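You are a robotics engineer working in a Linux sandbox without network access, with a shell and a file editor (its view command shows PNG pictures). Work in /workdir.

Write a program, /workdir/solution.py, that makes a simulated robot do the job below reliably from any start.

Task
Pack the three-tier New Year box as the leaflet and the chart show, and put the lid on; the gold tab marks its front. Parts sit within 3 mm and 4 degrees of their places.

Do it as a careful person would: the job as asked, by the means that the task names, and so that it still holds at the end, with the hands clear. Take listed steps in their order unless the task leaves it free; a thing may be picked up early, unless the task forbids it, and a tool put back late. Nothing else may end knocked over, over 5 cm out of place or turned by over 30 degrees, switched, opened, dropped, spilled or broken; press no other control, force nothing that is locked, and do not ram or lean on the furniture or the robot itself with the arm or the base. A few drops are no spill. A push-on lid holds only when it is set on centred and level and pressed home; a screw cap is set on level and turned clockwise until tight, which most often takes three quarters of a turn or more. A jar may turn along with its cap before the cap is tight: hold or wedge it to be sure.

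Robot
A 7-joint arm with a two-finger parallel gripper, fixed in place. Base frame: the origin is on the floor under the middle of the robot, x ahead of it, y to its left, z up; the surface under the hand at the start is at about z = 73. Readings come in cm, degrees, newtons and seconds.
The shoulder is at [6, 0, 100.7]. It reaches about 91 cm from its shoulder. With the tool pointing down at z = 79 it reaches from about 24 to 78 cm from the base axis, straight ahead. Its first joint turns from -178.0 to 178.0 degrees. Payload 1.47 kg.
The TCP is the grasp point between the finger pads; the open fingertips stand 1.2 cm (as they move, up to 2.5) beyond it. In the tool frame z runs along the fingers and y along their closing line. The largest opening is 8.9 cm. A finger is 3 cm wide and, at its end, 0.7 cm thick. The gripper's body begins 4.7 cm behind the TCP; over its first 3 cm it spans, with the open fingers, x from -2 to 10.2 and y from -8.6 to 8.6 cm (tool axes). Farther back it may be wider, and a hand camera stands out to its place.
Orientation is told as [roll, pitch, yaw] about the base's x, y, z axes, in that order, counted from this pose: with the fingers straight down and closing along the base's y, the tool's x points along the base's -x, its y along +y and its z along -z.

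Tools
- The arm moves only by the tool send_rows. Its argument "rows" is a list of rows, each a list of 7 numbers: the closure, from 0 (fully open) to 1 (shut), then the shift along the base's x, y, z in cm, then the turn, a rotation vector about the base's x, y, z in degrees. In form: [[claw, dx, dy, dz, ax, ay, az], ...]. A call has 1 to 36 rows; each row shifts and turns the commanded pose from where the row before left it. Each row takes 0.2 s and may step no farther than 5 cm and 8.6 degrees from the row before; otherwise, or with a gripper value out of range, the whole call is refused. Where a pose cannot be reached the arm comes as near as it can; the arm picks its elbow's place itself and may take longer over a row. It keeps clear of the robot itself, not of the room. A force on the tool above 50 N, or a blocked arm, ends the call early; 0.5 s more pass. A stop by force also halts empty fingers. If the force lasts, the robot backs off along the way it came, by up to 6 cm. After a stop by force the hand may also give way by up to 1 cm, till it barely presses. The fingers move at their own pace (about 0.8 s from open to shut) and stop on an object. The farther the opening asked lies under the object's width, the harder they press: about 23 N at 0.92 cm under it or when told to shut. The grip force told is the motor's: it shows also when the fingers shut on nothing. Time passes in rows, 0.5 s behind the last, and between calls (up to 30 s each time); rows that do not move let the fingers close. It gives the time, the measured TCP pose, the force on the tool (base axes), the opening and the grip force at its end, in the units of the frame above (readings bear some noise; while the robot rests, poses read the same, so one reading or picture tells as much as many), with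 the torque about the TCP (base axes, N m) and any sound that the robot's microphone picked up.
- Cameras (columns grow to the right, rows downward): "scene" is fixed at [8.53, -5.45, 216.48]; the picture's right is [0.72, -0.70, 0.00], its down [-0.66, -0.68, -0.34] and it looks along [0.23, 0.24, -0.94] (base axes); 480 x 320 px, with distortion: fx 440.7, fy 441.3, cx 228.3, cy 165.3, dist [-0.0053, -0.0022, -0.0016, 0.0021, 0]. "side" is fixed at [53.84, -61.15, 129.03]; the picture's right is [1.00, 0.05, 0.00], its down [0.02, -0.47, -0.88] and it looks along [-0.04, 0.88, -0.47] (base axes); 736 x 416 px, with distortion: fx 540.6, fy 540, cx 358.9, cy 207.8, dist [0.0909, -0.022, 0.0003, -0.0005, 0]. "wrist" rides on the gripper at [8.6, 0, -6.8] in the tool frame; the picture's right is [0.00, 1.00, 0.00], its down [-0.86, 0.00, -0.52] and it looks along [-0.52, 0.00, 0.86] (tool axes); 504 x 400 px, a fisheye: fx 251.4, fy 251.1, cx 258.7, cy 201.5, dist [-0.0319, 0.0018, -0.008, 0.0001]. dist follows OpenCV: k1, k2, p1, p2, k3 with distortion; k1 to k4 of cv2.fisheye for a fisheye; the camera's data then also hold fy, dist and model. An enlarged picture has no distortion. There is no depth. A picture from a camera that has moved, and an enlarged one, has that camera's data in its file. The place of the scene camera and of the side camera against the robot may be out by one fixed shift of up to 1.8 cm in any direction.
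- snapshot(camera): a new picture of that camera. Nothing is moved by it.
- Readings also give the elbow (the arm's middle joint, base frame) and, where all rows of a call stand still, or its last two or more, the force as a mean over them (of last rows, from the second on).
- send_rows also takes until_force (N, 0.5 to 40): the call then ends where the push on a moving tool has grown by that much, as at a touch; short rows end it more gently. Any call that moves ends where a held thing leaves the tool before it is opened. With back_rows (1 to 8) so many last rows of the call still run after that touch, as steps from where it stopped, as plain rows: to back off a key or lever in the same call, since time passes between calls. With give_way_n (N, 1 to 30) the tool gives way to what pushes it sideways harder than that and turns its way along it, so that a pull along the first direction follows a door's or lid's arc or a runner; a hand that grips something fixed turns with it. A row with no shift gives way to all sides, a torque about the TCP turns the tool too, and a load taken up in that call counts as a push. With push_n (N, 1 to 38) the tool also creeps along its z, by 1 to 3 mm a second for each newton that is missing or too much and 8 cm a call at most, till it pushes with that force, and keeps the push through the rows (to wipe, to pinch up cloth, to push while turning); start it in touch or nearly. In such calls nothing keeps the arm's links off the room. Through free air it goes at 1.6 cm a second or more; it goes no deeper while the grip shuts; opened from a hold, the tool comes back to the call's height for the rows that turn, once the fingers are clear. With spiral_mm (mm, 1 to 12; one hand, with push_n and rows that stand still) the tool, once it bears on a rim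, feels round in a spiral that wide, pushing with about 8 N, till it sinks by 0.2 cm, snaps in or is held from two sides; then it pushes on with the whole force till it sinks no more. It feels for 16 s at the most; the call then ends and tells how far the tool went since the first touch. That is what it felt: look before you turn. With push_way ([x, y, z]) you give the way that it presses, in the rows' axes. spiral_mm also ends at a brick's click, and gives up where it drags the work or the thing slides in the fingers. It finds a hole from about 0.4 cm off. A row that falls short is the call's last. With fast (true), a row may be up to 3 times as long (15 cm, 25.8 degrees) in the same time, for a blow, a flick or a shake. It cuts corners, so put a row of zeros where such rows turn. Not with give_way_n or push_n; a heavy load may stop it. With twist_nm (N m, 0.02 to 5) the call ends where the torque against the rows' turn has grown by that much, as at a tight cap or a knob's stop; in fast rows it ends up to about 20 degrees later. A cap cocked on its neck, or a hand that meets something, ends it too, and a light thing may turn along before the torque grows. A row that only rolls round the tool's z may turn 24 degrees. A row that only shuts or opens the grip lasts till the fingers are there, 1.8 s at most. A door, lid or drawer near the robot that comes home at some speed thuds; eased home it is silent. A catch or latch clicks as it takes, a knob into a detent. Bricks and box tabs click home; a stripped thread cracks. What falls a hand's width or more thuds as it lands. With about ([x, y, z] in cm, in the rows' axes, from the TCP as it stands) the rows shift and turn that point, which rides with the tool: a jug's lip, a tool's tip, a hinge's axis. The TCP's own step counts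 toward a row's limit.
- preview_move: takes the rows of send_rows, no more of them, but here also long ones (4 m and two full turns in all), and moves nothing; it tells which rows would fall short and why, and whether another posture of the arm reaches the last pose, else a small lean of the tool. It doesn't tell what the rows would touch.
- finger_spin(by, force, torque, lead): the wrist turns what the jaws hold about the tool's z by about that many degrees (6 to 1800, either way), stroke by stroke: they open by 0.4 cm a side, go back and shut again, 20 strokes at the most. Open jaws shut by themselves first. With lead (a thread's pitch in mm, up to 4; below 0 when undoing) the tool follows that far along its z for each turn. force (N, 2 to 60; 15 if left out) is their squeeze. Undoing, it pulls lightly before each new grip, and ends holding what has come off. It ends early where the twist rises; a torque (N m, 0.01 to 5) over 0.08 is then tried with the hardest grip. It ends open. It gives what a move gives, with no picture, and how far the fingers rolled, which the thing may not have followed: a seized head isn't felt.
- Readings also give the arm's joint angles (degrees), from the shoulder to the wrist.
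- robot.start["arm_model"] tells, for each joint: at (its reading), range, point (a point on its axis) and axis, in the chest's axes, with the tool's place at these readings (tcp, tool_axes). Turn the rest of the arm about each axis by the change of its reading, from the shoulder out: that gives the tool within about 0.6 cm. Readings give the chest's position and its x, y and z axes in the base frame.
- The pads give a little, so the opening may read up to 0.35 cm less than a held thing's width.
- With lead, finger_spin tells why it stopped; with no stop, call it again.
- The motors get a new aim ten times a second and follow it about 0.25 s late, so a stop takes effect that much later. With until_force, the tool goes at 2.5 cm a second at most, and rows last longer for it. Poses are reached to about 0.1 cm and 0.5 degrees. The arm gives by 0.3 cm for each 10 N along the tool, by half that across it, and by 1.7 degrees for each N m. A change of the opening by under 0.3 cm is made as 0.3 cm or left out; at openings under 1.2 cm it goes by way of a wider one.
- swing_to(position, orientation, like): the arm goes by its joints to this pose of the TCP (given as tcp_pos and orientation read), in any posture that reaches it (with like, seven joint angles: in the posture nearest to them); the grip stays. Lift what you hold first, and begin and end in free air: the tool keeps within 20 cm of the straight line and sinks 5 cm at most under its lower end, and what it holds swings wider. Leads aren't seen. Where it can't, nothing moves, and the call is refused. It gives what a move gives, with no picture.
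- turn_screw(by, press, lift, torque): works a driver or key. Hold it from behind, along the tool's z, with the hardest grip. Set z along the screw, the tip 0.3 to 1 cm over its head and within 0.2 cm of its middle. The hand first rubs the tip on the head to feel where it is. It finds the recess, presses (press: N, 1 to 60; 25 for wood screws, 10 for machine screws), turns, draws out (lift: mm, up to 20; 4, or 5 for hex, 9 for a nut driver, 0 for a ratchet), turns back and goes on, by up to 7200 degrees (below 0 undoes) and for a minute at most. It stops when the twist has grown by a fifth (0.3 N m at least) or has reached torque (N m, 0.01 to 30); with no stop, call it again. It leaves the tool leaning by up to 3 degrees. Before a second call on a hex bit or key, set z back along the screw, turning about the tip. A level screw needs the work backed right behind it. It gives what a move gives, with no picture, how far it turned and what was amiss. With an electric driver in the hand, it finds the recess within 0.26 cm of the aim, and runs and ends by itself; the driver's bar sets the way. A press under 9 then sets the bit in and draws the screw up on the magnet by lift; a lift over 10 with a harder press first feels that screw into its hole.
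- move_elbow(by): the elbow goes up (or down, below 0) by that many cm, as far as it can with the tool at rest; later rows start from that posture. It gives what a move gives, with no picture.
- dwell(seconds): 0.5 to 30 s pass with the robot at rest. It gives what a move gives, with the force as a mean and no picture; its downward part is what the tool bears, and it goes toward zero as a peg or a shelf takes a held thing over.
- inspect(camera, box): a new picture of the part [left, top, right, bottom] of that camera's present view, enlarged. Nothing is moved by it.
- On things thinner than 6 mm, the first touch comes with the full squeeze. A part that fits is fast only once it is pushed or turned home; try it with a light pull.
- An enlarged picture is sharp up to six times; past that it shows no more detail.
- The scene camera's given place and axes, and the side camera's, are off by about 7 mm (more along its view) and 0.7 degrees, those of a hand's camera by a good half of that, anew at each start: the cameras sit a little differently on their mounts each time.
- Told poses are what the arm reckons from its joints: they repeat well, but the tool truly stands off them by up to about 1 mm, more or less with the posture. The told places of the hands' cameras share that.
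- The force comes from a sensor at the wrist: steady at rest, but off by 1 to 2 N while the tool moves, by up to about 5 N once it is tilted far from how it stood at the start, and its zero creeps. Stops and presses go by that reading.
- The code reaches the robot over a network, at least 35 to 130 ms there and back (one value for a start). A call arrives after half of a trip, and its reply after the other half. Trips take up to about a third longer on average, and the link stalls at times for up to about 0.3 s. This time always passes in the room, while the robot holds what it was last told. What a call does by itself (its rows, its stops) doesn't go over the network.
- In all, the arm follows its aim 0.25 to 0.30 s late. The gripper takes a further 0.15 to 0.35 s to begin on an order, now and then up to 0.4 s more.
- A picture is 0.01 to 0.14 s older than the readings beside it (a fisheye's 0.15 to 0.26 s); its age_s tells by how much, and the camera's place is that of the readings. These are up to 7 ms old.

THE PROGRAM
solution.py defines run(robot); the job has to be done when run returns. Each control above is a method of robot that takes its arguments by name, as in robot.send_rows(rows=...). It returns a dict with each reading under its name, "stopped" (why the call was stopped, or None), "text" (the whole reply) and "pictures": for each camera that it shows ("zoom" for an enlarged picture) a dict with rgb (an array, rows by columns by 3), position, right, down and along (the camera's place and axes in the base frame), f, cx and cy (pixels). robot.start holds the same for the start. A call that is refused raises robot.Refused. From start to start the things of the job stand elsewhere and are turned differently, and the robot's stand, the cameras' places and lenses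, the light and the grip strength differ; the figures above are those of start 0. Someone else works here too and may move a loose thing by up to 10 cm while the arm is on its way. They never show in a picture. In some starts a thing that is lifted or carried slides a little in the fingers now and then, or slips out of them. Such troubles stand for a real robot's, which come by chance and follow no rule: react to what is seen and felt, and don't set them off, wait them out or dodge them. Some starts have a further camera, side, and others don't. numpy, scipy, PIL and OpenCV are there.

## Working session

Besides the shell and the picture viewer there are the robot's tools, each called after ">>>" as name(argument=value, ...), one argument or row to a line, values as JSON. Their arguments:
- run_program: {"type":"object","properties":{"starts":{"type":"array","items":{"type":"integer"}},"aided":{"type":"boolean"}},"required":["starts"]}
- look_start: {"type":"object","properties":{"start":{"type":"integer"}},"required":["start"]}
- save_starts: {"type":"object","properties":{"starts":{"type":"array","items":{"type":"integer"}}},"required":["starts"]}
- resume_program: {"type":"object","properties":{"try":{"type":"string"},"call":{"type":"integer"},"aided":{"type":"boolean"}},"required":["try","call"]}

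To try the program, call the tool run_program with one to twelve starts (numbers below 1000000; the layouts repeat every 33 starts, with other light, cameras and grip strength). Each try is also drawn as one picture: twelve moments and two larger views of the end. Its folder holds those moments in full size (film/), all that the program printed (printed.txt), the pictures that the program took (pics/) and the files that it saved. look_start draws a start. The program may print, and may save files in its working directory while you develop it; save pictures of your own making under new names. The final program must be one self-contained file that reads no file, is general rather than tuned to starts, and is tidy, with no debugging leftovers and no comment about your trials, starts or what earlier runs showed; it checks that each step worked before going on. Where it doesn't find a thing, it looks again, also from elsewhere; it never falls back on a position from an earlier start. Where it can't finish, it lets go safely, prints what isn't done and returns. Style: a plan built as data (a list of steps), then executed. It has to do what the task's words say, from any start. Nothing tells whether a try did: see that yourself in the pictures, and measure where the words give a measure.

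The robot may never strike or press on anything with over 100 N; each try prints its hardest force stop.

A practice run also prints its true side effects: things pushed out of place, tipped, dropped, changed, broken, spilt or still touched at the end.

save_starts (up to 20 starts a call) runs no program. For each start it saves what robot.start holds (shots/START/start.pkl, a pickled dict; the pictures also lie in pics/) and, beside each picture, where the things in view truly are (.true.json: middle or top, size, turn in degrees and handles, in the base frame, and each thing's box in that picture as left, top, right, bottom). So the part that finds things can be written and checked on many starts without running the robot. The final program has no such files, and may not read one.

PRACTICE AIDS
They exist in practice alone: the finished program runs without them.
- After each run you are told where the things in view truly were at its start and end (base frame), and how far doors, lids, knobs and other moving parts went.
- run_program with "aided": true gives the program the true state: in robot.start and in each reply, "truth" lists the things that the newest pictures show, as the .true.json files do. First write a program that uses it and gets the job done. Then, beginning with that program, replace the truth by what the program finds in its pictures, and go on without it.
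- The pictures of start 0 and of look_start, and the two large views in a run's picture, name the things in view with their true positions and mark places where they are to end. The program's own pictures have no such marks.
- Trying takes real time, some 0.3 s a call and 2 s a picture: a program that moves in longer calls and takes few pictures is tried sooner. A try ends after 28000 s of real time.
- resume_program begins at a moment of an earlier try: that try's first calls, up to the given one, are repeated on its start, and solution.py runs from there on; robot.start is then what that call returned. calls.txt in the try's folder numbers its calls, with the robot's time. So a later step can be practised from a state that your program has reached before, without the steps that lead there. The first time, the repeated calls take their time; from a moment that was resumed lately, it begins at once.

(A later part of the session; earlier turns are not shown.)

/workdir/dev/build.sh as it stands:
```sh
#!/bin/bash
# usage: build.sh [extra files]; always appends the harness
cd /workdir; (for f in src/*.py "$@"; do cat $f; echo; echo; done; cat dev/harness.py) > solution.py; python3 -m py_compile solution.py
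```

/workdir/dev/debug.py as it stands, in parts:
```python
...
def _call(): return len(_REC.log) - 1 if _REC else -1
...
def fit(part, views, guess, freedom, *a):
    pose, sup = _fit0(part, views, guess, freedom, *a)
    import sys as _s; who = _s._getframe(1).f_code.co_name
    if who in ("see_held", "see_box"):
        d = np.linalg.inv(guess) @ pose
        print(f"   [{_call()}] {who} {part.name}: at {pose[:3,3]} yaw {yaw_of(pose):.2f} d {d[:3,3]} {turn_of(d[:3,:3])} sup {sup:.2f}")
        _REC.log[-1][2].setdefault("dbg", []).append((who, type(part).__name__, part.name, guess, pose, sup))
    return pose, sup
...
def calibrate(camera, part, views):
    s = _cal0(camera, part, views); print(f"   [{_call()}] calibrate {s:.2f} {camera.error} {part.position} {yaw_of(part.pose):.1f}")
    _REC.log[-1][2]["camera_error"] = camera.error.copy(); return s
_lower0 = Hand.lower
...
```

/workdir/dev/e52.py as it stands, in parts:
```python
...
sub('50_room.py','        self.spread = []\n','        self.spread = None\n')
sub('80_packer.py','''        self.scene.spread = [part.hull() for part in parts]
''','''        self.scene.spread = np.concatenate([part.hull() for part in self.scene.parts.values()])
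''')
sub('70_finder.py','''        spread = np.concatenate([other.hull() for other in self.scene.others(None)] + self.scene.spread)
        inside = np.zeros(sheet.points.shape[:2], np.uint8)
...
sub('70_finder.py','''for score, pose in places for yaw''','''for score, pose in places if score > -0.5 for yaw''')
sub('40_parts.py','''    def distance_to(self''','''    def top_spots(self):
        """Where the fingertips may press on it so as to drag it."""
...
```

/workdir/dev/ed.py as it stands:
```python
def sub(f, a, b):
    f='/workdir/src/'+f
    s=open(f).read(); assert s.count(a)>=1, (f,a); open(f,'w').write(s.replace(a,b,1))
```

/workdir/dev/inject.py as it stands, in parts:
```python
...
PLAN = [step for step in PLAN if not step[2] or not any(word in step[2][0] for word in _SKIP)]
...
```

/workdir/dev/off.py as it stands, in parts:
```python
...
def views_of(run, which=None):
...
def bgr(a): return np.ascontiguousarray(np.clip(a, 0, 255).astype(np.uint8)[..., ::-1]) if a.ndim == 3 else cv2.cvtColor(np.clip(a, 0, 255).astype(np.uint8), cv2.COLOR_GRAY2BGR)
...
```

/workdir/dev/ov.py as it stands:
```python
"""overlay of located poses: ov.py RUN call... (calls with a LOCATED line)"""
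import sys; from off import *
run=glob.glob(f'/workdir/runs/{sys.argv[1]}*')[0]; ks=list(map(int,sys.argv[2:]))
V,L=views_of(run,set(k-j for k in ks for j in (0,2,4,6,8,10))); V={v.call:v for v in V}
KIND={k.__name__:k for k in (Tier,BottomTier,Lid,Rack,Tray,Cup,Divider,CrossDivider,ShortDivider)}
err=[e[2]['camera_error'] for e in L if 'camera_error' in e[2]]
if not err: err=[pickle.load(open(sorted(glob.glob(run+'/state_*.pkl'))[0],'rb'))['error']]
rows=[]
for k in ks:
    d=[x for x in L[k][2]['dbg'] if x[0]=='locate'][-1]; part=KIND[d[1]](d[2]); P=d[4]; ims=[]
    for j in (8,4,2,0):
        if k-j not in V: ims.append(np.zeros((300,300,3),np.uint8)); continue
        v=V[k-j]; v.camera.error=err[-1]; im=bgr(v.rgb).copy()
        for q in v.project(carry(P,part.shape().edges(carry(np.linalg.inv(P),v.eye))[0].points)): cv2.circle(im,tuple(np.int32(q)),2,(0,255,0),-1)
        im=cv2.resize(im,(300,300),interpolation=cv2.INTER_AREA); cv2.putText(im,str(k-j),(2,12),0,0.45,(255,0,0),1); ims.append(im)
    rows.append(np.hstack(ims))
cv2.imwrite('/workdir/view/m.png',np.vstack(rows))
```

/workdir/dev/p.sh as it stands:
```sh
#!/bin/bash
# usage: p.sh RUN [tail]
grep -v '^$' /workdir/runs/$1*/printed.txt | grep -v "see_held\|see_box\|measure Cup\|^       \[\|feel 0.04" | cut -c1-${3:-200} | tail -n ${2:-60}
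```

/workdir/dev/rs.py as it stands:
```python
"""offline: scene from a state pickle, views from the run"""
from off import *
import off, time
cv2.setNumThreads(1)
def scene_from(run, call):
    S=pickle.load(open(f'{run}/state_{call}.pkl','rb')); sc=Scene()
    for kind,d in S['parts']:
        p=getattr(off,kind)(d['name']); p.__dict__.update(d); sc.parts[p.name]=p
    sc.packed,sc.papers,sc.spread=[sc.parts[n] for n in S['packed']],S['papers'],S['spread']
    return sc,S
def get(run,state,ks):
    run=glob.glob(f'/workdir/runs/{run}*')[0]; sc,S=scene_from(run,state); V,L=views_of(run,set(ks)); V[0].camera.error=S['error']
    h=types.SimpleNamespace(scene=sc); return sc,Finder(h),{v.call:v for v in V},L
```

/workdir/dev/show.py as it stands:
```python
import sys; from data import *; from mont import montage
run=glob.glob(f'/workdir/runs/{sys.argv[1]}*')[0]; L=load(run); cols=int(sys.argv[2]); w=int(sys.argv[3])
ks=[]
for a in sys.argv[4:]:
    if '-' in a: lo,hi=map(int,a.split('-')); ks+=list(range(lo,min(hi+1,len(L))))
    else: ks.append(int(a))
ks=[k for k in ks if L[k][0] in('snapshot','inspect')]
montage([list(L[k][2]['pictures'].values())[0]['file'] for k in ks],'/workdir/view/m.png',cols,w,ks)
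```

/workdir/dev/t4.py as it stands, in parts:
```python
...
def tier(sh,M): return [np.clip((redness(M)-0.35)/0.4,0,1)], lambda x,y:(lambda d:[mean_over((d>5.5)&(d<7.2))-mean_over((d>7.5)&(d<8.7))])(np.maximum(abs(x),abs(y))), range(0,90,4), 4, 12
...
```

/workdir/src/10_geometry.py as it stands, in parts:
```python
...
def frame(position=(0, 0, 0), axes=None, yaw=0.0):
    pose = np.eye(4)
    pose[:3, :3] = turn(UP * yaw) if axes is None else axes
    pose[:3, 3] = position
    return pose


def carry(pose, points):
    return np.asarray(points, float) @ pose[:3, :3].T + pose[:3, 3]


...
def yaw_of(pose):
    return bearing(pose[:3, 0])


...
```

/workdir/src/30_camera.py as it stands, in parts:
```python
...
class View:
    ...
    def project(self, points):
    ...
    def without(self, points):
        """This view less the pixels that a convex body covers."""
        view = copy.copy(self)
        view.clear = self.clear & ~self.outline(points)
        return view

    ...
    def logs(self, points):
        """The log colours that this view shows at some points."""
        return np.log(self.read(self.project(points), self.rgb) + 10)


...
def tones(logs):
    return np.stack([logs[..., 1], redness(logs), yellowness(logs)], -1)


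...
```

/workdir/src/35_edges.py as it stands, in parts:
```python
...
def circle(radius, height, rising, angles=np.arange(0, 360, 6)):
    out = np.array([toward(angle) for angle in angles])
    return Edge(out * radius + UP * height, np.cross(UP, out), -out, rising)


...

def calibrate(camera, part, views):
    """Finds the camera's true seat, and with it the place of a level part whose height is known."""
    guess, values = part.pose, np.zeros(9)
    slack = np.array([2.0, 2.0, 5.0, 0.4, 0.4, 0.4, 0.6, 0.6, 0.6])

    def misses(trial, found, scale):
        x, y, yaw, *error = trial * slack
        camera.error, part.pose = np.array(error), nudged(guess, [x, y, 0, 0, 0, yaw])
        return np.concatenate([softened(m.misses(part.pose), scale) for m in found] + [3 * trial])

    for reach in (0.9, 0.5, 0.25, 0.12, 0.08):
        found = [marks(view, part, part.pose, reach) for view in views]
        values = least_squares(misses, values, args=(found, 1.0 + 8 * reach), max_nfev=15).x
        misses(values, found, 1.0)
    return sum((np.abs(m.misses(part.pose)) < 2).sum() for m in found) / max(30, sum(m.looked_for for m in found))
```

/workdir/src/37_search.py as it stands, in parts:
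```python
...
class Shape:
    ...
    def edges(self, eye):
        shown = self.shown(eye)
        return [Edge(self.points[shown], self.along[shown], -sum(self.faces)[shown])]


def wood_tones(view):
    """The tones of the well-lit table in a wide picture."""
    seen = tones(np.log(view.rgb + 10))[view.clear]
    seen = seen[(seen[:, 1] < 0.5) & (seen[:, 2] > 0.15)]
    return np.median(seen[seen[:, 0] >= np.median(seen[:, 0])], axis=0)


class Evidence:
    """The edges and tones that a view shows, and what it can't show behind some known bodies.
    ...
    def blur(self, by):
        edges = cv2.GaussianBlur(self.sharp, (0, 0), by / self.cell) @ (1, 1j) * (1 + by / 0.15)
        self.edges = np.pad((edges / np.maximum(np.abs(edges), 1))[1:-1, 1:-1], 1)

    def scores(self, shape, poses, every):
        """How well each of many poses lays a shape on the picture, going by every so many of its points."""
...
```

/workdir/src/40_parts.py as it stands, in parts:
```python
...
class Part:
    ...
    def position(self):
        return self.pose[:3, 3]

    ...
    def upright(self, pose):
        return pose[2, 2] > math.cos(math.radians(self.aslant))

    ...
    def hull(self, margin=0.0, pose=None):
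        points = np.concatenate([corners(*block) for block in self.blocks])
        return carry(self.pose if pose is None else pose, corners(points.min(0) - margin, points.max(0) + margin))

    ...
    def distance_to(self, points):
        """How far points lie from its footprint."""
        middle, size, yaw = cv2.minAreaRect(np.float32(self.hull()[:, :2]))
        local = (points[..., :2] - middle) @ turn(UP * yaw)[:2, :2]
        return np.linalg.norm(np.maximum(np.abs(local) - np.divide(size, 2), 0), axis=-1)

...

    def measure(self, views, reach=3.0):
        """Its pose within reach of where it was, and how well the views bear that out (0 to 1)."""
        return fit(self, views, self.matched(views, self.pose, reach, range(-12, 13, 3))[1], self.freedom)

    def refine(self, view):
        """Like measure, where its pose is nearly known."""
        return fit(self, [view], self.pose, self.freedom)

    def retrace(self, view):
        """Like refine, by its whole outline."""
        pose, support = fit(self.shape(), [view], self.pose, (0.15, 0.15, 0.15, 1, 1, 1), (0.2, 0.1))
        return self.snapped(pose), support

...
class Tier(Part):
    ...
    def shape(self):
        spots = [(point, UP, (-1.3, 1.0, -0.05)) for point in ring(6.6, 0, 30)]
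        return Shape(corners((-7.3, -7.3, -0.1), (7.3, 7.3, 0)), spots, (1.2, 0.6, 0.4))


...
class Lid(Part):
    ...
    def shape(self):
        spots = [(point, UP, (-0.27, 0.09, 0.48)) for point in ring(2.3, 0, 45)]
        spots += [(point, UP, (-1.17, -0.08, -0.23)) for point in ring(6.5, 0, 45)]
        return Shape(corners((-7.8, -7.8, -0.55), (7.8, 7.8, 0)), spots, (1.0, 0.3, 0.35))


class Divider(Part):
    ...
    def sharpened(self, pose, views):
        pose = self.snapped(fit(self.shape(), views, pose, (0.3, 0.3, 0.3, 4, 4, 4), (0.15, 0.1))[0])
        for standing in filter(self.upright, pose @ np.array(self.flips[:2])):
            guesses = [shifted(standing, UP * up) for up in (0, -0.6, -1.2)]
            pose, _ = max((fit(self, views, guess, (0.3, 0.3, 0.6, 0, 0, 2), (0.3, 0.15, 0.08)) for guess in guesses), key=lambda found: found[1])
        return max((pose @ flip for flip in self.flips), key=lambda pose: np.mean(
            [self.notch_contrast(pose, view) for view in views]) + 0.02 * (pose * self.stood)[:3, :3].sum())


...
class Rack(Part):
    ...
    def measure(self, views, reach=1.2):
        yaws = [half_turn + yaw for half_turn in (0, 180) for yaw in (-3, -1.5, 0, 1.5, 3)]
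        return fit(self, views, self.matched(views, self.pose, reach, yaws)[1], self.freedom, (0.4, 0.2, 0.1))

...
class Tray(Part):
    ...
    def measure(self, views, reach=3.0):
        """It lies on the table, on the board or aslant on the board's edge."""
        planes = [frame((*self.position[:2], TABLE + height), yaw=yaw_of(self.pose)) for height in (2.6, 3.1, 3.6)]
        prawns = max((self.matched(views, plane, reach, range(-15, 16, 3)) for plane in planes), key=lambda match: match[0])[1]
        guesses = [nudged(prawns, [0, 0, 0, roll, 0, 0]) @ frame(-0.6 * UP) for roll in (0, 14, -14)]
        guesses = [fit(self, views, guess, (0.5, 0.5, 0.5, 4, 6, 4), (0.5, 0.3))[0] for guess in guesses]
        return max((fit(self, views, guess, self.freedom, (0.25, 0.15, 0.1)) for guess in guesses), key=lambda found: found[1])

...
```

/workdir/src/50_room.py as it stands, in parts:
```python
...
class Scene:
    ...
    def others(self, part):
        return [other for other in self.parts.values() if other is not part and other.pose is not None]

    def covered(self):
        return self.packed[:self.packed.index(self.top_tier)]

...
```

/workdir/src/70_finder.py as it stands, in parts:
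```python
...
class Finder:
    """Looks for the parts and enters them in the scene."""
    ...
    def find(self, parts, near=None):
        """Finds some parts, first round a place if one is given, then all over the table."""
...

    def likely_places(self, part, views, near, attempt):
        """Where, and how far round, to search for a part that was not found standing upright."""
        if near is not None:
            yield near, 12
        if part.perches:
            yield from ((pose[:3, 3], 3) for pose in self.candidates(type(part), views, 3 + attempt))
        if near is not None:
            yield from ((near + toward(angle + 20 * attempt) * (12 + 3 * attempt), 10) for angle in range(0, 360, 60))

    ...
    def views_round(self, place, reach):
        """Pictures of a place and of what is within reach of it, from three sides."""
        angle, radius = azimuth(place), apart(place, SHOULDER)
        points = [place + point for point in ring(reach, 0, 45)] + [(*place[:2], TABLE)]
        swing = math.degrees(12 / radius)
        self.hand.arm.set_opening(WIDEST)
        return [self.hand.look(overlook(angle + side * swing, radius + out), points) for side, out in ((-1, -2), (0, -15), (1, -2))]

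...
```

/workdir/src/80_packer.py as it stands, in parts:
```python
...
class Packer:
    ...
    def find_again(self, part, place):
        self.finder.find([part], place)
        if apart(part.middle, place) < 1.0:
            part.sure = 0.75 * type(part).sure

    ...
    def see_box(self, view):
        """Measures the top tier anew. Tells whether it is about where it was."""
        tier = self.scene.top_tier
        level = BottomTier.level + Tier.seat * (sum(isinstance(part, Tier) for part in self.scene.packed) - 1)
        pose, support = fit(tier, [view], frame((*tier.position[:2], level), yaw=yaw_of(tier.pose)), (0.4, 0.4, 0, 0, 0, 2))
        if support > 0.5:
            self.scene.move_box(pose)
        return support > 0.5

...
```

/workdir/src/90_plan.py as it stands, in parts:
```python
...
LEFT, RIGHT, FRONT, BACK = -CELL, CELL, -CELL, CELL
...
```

```bash
cd /workdir; grep -n -B12 -A8 "MISFIT" runs/029_start67/printed.txt | cut -c1-200 | grep -v "^[0-9]*-$" | head -50; dev/p.sh 029_start76 1000 200 | grep -A45 "STATE step bottom tier: divider from left" | head -70; cd dev; python3 show.py 029_start76 3 420 82-101
```

```text
238-   [411] refine ShortDivider short divider: at [48.58  0.49 89.18] yaw -175.6 tilt 0.0 d [ 0.14 -0.01  0.08] sup 1.00
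239-short divider: off [ 0.03 -0.    0.08] turn [-0.   0.   0.4] 
240-done: top tier: short divider in the front half
241-   [411] STATE step top tier: prawns
242-   [415] measure Tray prawn tray: at [ 42.15 -51.91  75.14] yaw 149.7 tilt 0.2 d [ 0.1   0.09 -0.11] sup 0.93
243-   [417] refine Tray prawn tray: at [ 42.11 -51.88  75.05] yaw -30.4 tilt 0.0 d [-0.05  0.   -0.08] sup 1.00
244-   [418] lower f4.0: -0.02 over; side [-0.07  0.03] [-0.11  0.1   0.02] F [0.2, -0.1, 0.3] roll -27 
245-   [422] see_held prawn tray: at [55.6   0.62 95.45] yaw -85.60 d [-0.02 -0.04 -0.01] [-0.   -0.88  0.38] sup 0.99
246-   [422] see_box top tier: at [51.77  0.64 90.4 ] yaw -86.01 d [ 0.07 -0.04  0.  ] [ 0.  0. -0.] sup 1.00
247-   [424] lower f3.0: 0.68 over; side [-0.1  -0.07] [0.18 0.18 0.11] F [0.4, 0.4, -0.2] roll 91 STOP
248-   [428] see_box top tier: at [51.38  0.67 90.4 ] yaw -86.00 d [-0.05 -0.38  0.  ] [0.   0.   0.01] sup 0.74
249-   [429] refine Tray prawn tray: at [55.57  0.9  87.56] yaw -85.9 tilt 0.0 d [0.01 0.08 0.06] sup 0.87
250:prawn tray: off [0.06 0.46 0.06] turn [-0.  -0.   0.1] MISFIT
251-   [431] see_box top tier: at [51.84  0.65 90.4 ] yaw -86.07 d [0.05 0.45 0.  ] [ 0.    0.   -0.07] sup 0.99
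252-   [432] refine Tray prawn tray: at [55.58  0.92 87.59] yaw -86.0 tilt 0.0 d [-0.01  0.09  0.09] sup 0.99
253-prawn tray: off [-0.02  0.02  0.09] turn [-0.  -0.   0.1] 
254-done: top tier: prawns
255-   [432] STATE step top tier: fish cake
256-   [436] measure Cup fish cake: at [ 50.29 -31.93  76.75] yaw 0.0 tilt 0.0 d [-0.06 -0.05  0.34] sup 0.71
257-   [438] refine Cup fish cake: at [ 50.23 -31.94  76.65] yaw -30.0 tilt 0.0 d [-0.05 -0.04 -0.11] sup 0.78
258-   [440] lower f4.0: -0.08 over; side [0.02 0.04] [-0.1 -0.1 -0. ] F [0.3, 0.4, -0.1] roll -6 
--
266-   [455] measure Cup egg roll: at [ 62.39 -29.54  76.73] yaw 0.0 tilt 0.0 d [ 0.01 -0.08  0.84] sup 0.75
267-   [457] refine Cup egg roll: at [ 62.31 -29.53  76.65] yaw -30.0 tilt 0.0 d [-0.08 -0.03 -0.07] sup 0.86
268-   [459] lower f4.0: -0.05 over; side [ 0.03 -0.02] [-0.1  0.1  0. ] F [0.7, 0.0, 0.0] roll 2 
269-   [463] see_box top tier: at [51.79  0.67 90.4 ] yaw -85.97 d [0.05 0.01 0.  ] [ 0.    0.   -0.05] sup 0.93
270-   [465] lower f3.0: 0.52 over; side [ 0.03 -0.05] [ 0.   -0.2   0.03] F [0.2, 0.4, 0.3] roll 36 STOP
271-   [469] see_box top tier: at [51.8   0.69 90.4 ] yaw -86.11 d [-0.02  0.01  0.  ] [ 0.    0.   -0.14] sup 0.93
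272-   [470] refine Cup egg roll: at [48.43 -3.37 88.15] yaw -41.0 tilt 0.0 d [ 0.11  0.02 -0.  ] sup 0.88
273-egg roll: off [ 0.13 -0.   -0.  ] turn [0.  0.  0.1] 
274-done: top tier: egg roll
275-   [470] STATE step top tier: check
276-   [472] see_box top tier: at [51.38  0.67 90.4 ] yaw -86.01 d [-0.   -0.42  0.  ] [0.  0.  0.1] sup 0.73
277-   [473] refine Tray prawn tray: at [55.57  0.91 87.55] yaw -85.9 tilt 0.0 d [ 0.06  0.03 -0.04] sup 0.90
278:prawn tray: off [0.04 0.47 0.05] turn [-0.  -0.   0.1] MISFIT
279-   [475] see_box top tier: at [51.85  0.67 90.4 ] yaw -86.08 d [0.03 0.47 0.  ] [ 0.    0.   -0.07] sup 0.99
280-   [476] refine Tray prawn tray: at [55.59  0.94 87.6 ] yaw -86.0 tilt 0.0 d [0.03 0.05 0.02] sup 0.99
281-prawn tray: off [-0.01  0.02  0.1 ] turn [-0.  -0.   0.1] 
282-   [478] see_box top tier: at [51.8   0.71 90.4 ] yaw -85.99 d [-0.04 -0.05  0.  ] [0.   0.   0.09] sup 0.99
283-   [479] refine Cup fish cake: at [47.78  4.21 88.13] yaw 49.1 tilt 0.0 d [-0.01  0.06 -0.02] sup 0.85
284-fish cake: off [ 0.    0.06 -0.02] turn [-0.   0.   0.1] 
285-   [481] see_box top tier: at [51.79  0.69 90.4 ] yaw -85.96 d [ 0.02 -0.02  0.  ] [0.   0.   0.03] sup 0.99
286-   [482] refine Cup egg roll: at [48.41 -3.39 88.13] yaw -40.9 tilt 0.0 d [ 0.01 -0.04 -0.02] sup 0.88
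   [80] STATE step bottom tier: divider from left to right
   [82] refine Divider first lower divider: at [12.62 64.06 77.57] yaw 137.6 tilt 0.0 d [ 0.03 -0.05  0.17] sup 1.00
   [83] lower f4.0: 0.00 over; side [-0.    0.06] [-0.1   0.1  -0.19] F [0.3, 0.3, 0.6] roll -55 
   [85] send_rows stopped: stopped in row 6: the held thing left the tool; the commanded pose is now the measured one at [13.77, 63.11, 82.99] F [0.0, 0.5, 0.5] M [-0.06, 0.0, 0.0]
first lower divider: the first lower divider slipped out of the fingers
   [87] STATE step bottom tier: divider from left to right
   [95] likeliest 206000: at [12.69 63.56 78.8 ] up [ 0.02 -0.2   0.98] score 0.34
   [101] likeliest 27500: at [12.89 63.39 78.66] up [ 0.14 -0.26  0.96] score 0.32
   [101] LOCATED first lower divider middle [13.13 64.01 76.64] up [ 0.08 -0.29  0.96] score 0.32 truth ([12.7, 64.1, 75.6], 0)
   [107] likeliest 172000: at [12.62 64.12 78.3 ] up [0.01 0.   1.  ] score 0.31
   [113] likeliest 172000: at [12.67 64.05 77.66] up [0.01 0.01 1.  ] score 0.35
   [119] likeliest 27500: at [12.3  63.96 78.75] up [0.18 0.21 0.96] score 0.32
   [119] LOCATED first lower divider middle [12.8  64.   76.93] up [-0.17 -0.2   0.96] score 0.32 truth ([12.7, 64.1, 75.6], 0)
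   [125] likeliest 172000: at [12.67 64.1  78.15] up [0.06 0.06 1.  ] score 0.33
   [131] likeliest 27500: at [12.95 63.35 78.51] up [ 0.29 -0.26  0.92] score 0.31
   [137] likeliest 172000: at [12.93 63.38 78.08] up [ 0.02 -0.41  0.91] score 0.34
   [143] likeliest 27500: at [12.91 63.42 78.42] up [ 0.25 -0.25  0.94] score 0.31
   [149] likeliest 172000: at [15.2  52.1  82.04] up [-0.02  0.08  1.  ] score 0.33
   [155] likeliest 27500: at [16.16 52.37 81.65] up [-0.13  0.27  0.96] score 0.37
   [155] LOCATED first lower divider middle [15.62 52.56 79.77] up [-0.13 -0.23 -0.96] score 0.37 truth ([8.6, 59.6, 75.6], 0)
   [161] likeliest 172000: at [16.18 52.7  81.06] up [-0.28  0.25  0.93] score 0.31
   [194] likeliest 206000: at [12.47 63.8  78.7 ] up [-0.09 -0.2   0.98] score 0.32
   [200] likeliest 27500: at [12.31 63.98 78.84] up [-0.18 -0.21  0.96] score 0.30
   [206] likeliest 172000: at [39.1  77.91 76.36] up [-0.03  0.33  0.94] score 0.39
   [212] likeliest 27500: at [38.99 78.24 76.46] up [0.01 0.33 0.94] score 0.45
   [212] LOCATED first lower divider middle [39.52 78.65 74.55] up [-0.01 -0.33  0.95] score 0.45 truth ([12.7, 64.1, 75.6], 0)
   [218] likeliest 172000: at [17.38 69.55 74.36] up [0.05 0.96 0.28] score 0.30
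   [224] likeliest 172000: at [12.52 64.08 78.26] up [ 0.03 -0.01  1.  ] score 0.25
   [230] likeliest 172000: at [13.07 63.15 78.11] up [ 0.02 -0.49  0.87] score 0.16
   [236] likeliest 172000: at [16.15 53.08 79.76] up [-0.05  0.23  0.97] score 0.31
   [242] likeliest 172000: at [17.16 52.64 83.1 ] up [-0.25  0.29  0.92] score 0.30
   [242] DRAG first lower divider None 0 s
   [244] refine Divider first lower divider: at [ 8.58 59.61 77.54] yaw 137.7 tilt 0.0 d [ 0.03 -0.04  0.14] sup 1.00
   [245] lower f4.0: 0.05 over; side [-0.01  0.08] [ 0.1  -0.1   0.09] F [0.1, 0.4, 0.3] roll -51 
   [254] lower f3.0: 0.73 over; side [-0.02 -0.05] [-0.1   0.31 -0.13] F [0.1, 0.5, 0.7] roll -91 STOP
   [255] lower f6.0: 0.77 over; side [0.02 0.01] [-0.1 -0.2 -0. ] F [0.1, 0.2, 1.0] roll -91 STOP
   [260] refine Divider first lower divider: at [42.22 38.04 78.83] yaw 135.5 tilt 0.0 d [-0.03  0.06  0.13] sup 0.99
first lower divider: off [-0.08  0.08  0.13] turn [0. 0. 0.] 
done: bottom tier: divider from left to right
   [260] STATE step bottom tier: divider from front to back
   [262] refine CrossDivider first crossing divider: at [ 6.62 57.4  77.56] yaw 137.6 tilt 0.0 d [-0.01 -0.09  0.16] sup 1.00
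   [263] lower f4.0: -0.02 over; side [ 0.06 -0.  ] [ 0.1  -0.1   0.07] F [0.1, 0.3, 0.2] roll -50 
   [272] lower f3.0: 2.33 over; side [-0.  0.] [-0.    0.21  0.02] F [0.0, 0.4, 0.4] roll 1 STOP
   [273] lower f7.0: 0.69 over; side [-0.  0.] [ 0.   -0.29  0.13] F [0.2, 0.5, 0.6] roll 1 STOP
   [274] lower f6.0: 0.80 over; side [-0.05 -0.  ] [-0.  -0.  -0.1] F [-0.1, 0.3, 0.8] roll 1 STOP
   [279] refine CrossDivider first crossing divider: at [42.17 38.1  78.78] yaw 45.4 tilt 0.0 d [-0.04 -0.01  0.08] sup 1.00
first crossing divider: off [-0.09  0.    0.08] turn [ 0.  0. -0.] 
done: bottom tier: divider from front to back
   [279] STATE step bottom tier: taro
   [285] refine Cup taro: at [60.31 43.57 75.66] yaw 45.0 tilt 0.0 d [-0.01 -0.04 -0.06] sup 0.82
   [287] lower f4.0: -0.03 over; side [-0.01  0.  ] [-0.1  0.1  0.2] F [0.0, 0.1, 0.1] roll -6 
```

View /workdir/view/m.png

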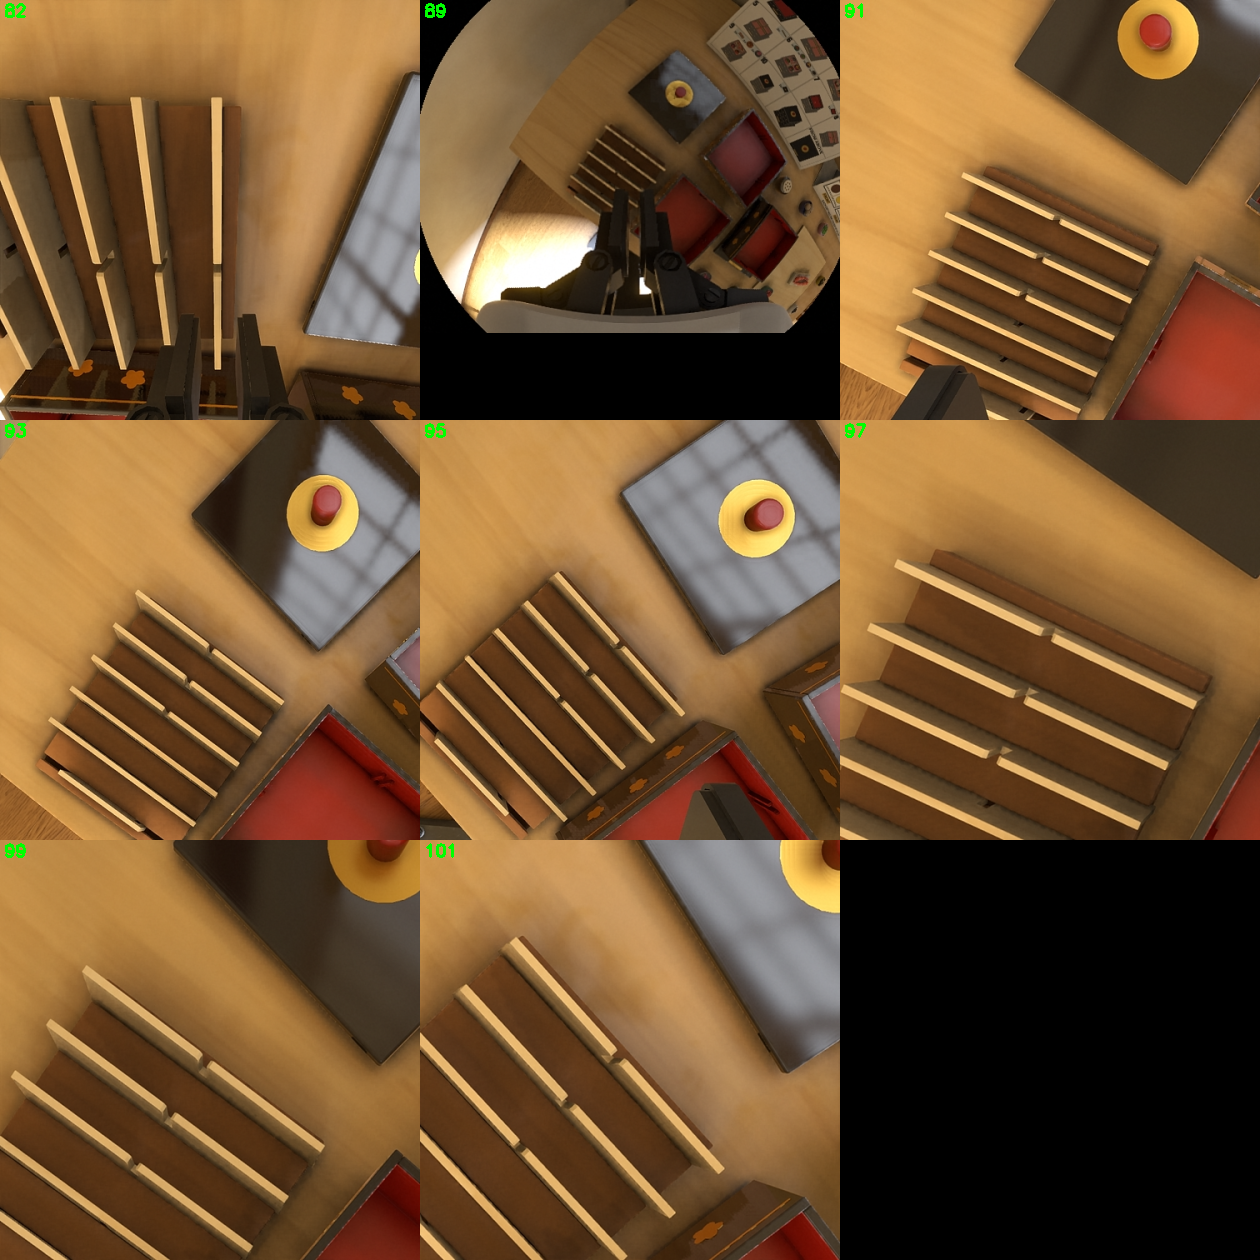

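```bash
cd /workdir/dev; cat > t50.py <<'E'
from rs import *
np.set_printoptions(precision=2,suppress=True,linewidth=200)
sc,F,V,L=get('029_start76',87,[89,91,93,95,97,99,101,208,210,212])
part=sc.parts['first lower divider']; part.pose=None
P=part.stood; print(P[:3,3])
wood=wood_tones(V[89]); print(wood)
for ks in ([91,93,95],[97,99,101]):
    views=[V[k] for k in ks]; masked=views
    for other in sc.others(part):
        if other.falls == part.falls and other.rough_grips and other not in sc.covered():
            masked = [view.without(other.hull(0.1 - 0.4 * other.perches)) for view in masked]
    bodies=[(o.pose,o.blocks) for o in sc.others(part) if o.distance_to(P[:3,3])<25]
    sh=part.shape(); sh2=part.shape(); sh2.spread=np.array([99,99,99])
    for v in masked:
        e=Evidence(v,P[:3,3],wood,bodies); e.blur(0.06)
        print(e.scores(sh,np.array([P]),1), e.scores(sh2,np.array([P]),1), (tones(v.logs(carry(P,[[(3,0,0),(3,0.2,-0.6),(3,-0.2,-0.6),(3,0.2,-2),(3,-0.2,-2)]])))-wood).ravel())
E
python3 t50.py; python3 ov.py 029_start76 212 155
```

```text
[12.62 64.06 77.57]
[4.76 0.2  0.36]
[0.26] [0.36] [ 0.6   0.01  0.08  0.63 -0.06 -0.01 -0.03  0.08  0.2   0.6   0.01  0.07 -0.2   0.05  0.05]
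[0.24] [0.36] [ 0.54  0.01  0.08 -0.06  0.05  0.12  0.54  0.01  0.08 -0.4   0.07  0.13  0.01  0.05  0.12]
[0.24] [0.35] [ 0.49  0.01  0.08 -0.18  0.1   0.27  0.6  -0.02 -0.03 -0.3   0.05  0.1   0.53 -0.    0.02]
[0.25] [0.37] [ 0.54  0.02  0.09  0.45  0.01  0.01  0.17  0.03  0.11  0.53  0.01  0.08 -0.07  0.05  0.05]
[0.22] [0.32] [ 0.46  0.02  0.08 -0.13  0.06  0.12  0.46  0.01  0.09 -0.35  0.06  0.14 -0.11  0.06  0.1 ]
[0.25] [0.36] [ 0.52  0.01  0.09 -0.08  0.06  0.11  0.53  0.01  0.08 -0.23  0.08  0.09  0.45  0.    0.04]
```

View /workdir/view/m.png

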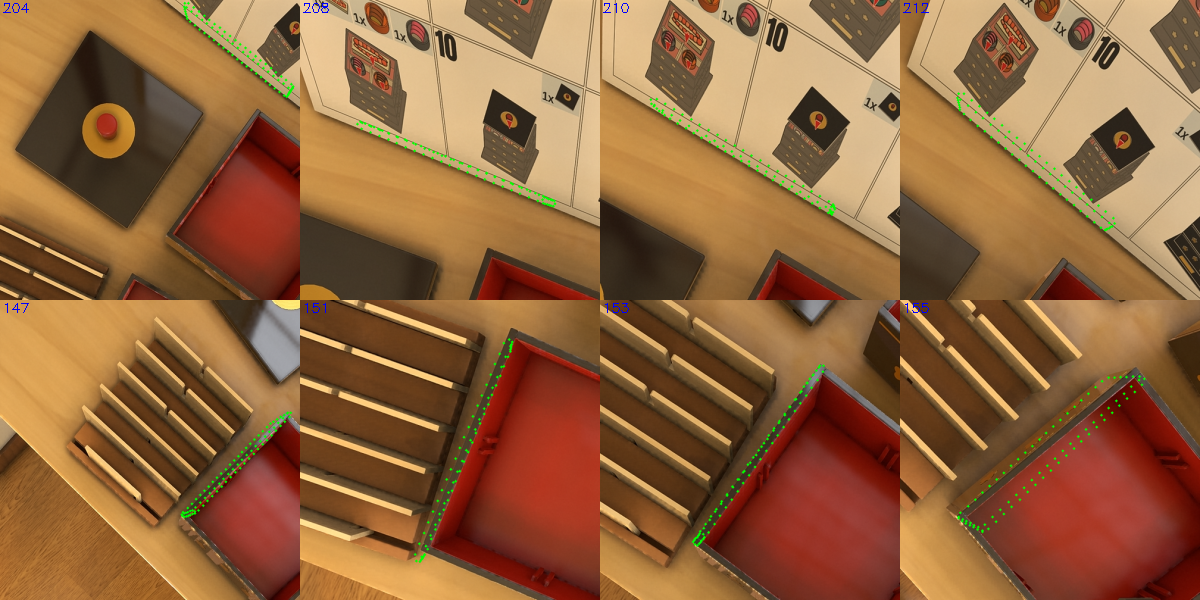

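```bash
cd /workdir/dev; cat > t51.py <<'E'
from rs import *
run=glob.glob('/workdir/runs/029_start67')[0]; V,L=views_of(run,{428,472}); err=[e[2]['camera_error'] for e in L if 'camera_error' in e[2]][-1]; V[0].camera.error=err
ims=[]
for v in V:
    d=[x for x in L[v.call][2]['dbg'] if x[0]=='see_box'][0]; t=Tier('')
    im=cv2.resize(bgr(v.rgb),None,fx=1.3,fy=1.3,interpolation=cv2.INTER_CUBIC)
    for P,c in ((d[3],(0,255,0)),(d[4],(255,255,0))):
        for e in t.edges(None):
            for q in v.project(carry(P,e.points)): cv2.circle(im,tuple(np.int32(q*1.3)),1,c,-1)
    ims.append(im)
    for r in ((0.6,0.3,0.15,0.08),(0.3,0.15,0.08),(0.15,0.08)): P,s=fit(t,[v],d[3],(0.4,0.4,0,0,0,2),r); print(P[:3,3]-d[3][:3,3],s)
cv2.imwrite('/workdir/view/m.png',np.hstack(ims))
E
python3 t51.py; grep -h see_box ../runs/029*/printed.txt | awk '{print $NF}' | sort | uniq -c | head -30
```

```text
[-0.38043498  0.02322838  0.        ] 0.7226890756302521
[0.07692255 0.05398767 0.        ] 1.0
[0.07708462 0.05400504 0.        ] 1.0
[-0.42409196 -0.02551567  0.        ] 0.7203389830508474
[0.02090104 0.00376095 0.        ] 0.975
[0.02086027 0.00374027 0.        ] 0.975
      2 0.73
      1 0.74
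      3 0.80
      1 0.82
      1 0.84
      2 0.85
      3 0.86
      4 0.87
      4 0.89
      5 0.90
      6 0.91
      8 0.92
      7 0.93
     12 0.94
     14 0.95
     22 0.96
     23 0.97
     41 0.98
     97 0.99
    212 1.00
```

View /workdir/view/m.png

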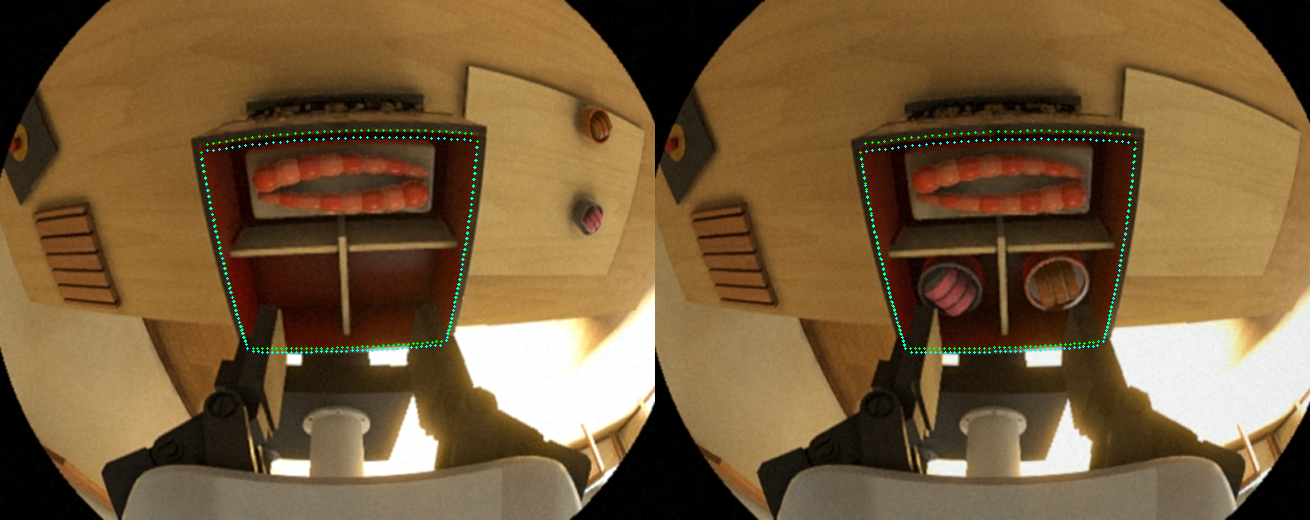

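```bash
cd /workdir/dev; cat > /tmp/e.py <<'E'
from ed import sub
sub('35_edges.py','''def calibrate(camera''','''def best_of(fits):
    return max(fits, key=lambda found: found[1])


def calibrate(camera''')
sub('40_parts.py','''pose, _ = max((fit(self, views, guess, (0.3, 0.3, 0.6, 0, 0, 2), (0.3, 0.15, 0.08)) for guess in guesses), key=lambda found: found[1])''',
'''pose, _ = best_of(fit(self, views, guess, (0.3, 0.3, 0.6, 0, 0, 2), (0.3, 0.15, 0.08)) for guess in guesses)''')
sub('40_parts.py','''return max((fit(self, views, guess, self.freedom, (0.25, 0.15, 0.1)) for guess in guesses), key=lambda found: found[1])''',
'''return best_of(fit(self, views, guess, self.freedom, (0.25, 0.15, 0.1)) for guess in guesses)''')
sub('40_parts.py','''    def refine(self, view):
        return self.retrace(view) if self.strayed else super().refine(view)
''','''    def measure(self, views, reach=3.0):
        """It stands upright, and may have slid along."""
        guesses = [self.pose @ frame((x, 0, 0)) for x in np.arange(-reach, reach + 0.1, 0.5)]
        return best_of(fit(self, views, guess, self.freedom, (0.4, 0.2, 0.1)) for guess in guesses)

    def refine(self, view):
        return self.retrace(view) if self.strayed else super().refine(view)
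''')
sub('80_packer.py','''        pose, support = fit(tier, [view], frame((*tier.position[:2], level), yaw=yaw_of(tier.pose)), (0.4, 0.4, 0, 0, 0, 2))
''','''        guess = frame((*tier.position[:2], level), yaw=yaw_of(tier.pose))
        pose, support = best_of(fit(tier, [view], guess, (0.4, 0.4, 0, 0, 0, 2), (reach, reach / 2, 0.15, 0.08)) for reach in (0.25, 0.6))
''')
sub('80_packer.py','''        self.finder.find([part], place)
        if apart''','''        if not self.finder.fell_back(part):
            self.finder.find([part], place)
        if apart''')
sub('70_finder.py','''    def likely_places(''','''    def fell_back(self, part):
        """Looks whether a divider stands in its groove or its place in the box again, where only its top shows well."""
        if not isinstance(part, Divider) or not part.upright(part.stood):
            return False
        part.pose = part.stood
        part.pose, support = part.measure(self.views_round(part.position, part.half + 3))
        return support > 0.85

    def likely_places(''')
E
PYTHONPATH=. python3 /tmp/e.py
cat > t50.py <<'E'
from rs import *
np.set_printoptions(precision=2,suppress=True,linewidth=200)
sc,F,V,L=get('029_start76',87,[89,91,93,95,97,99,101,208,210,212])
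part=sc.parts['first lower divider']
for dx in (0,1.3,-2.2):
  for ks in ([91,93,95],[97,99,101]):
    part.pose=part.stood@frame((dx,0,0)); t=time.time(); P,s=part.measure([V[k] for k in ks]); print(P[:3,3],s,time.time()-t)
for dy in (1.5,-1.5,-3):
    part.pose=part.stood@frame((0,dy,0)); P,s=part.measure([V[k] for k in ks]); print(dy,P[:3,3],s)
E
python3 t50.py
```

```text
[12.23 64.42 77.41] 0.793859649122807 0.6991715431213379
[12.58 64.14 77.37] 0.9517543859649122 0.5188608169555664
[12.59 64.1  77.43] 0.7587719298245614 0.5911128520965576
[12.59 64.14 77.37] 0.9473684210526315 0.5789401531219482
[12.59 64.1  77.43] 0.7587719298245614 0.6374428272247314
[12.59 64.14 77.37] 0.9473684210526315 0.5041236877441406
1.5 [13.76 61.25 77.96] 0.1864406779661017
-1.5 [15.98 63.38 77.34] 0.19658119658119658
-3 [14.68 66.31 77.52] 0.11842105263157894
```

```bash
cd /workdir; sed -i 's/        return support > 0.85/        return support > Divider.sure/' src/70_finder.py
cat > dev/cfg.py <<'E'
_RATE, _FIRST, _SEED, _GO_ON = {"Divider": 0.6}, 0.35, 1, False
_SKIP = ["taro", "carrot", "lotus", "kelp", "tray", "lid", "bean", "chestnut", "roe", "fish", "egg"]
E
cat >> dev/debug.py <<'E'
_fb0 = Finder.fell_back
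def _fb(self, part):
    r = _fb0(self, part)
    if isinstance(part, Divider): print(f"   [{_call()}] FELL BACK {part.name}", r)
    return r
Finder.fell_back = _fb
E
cat >> dev/inject.py <<'E'
if any("egg" in w for w in _SKIP): PLAN = [step for step in PLAN if "make room" not in step[0]]
E
cat > dev/sum.sh <<'E'
#!/bin/bash
# usage: sum.sh RUN : the events of each start
for r in /workdir/runs/$1*; do echo "== $r"; grep -v '^$' $r/printed.txt | grep '^[a-zA-Z]\|MISFIT\|LOCATED\|DRAG\|NUDGE\|stopped\|FELL\|INJECT\|NEXT\|REFUSED' | grep -v '^done\|: off .*\] $\|slipped out\|left the tool' | sed 's/ width / w /; s/ of [0-9]* ways//' | cut -c1-${2:-170}; done
E
chmod +x dev/sum.sh; dev/build.sh dev/debug.py dev/cfg.py dev/inject.py dev/state.py
```

```text
(no output)
```

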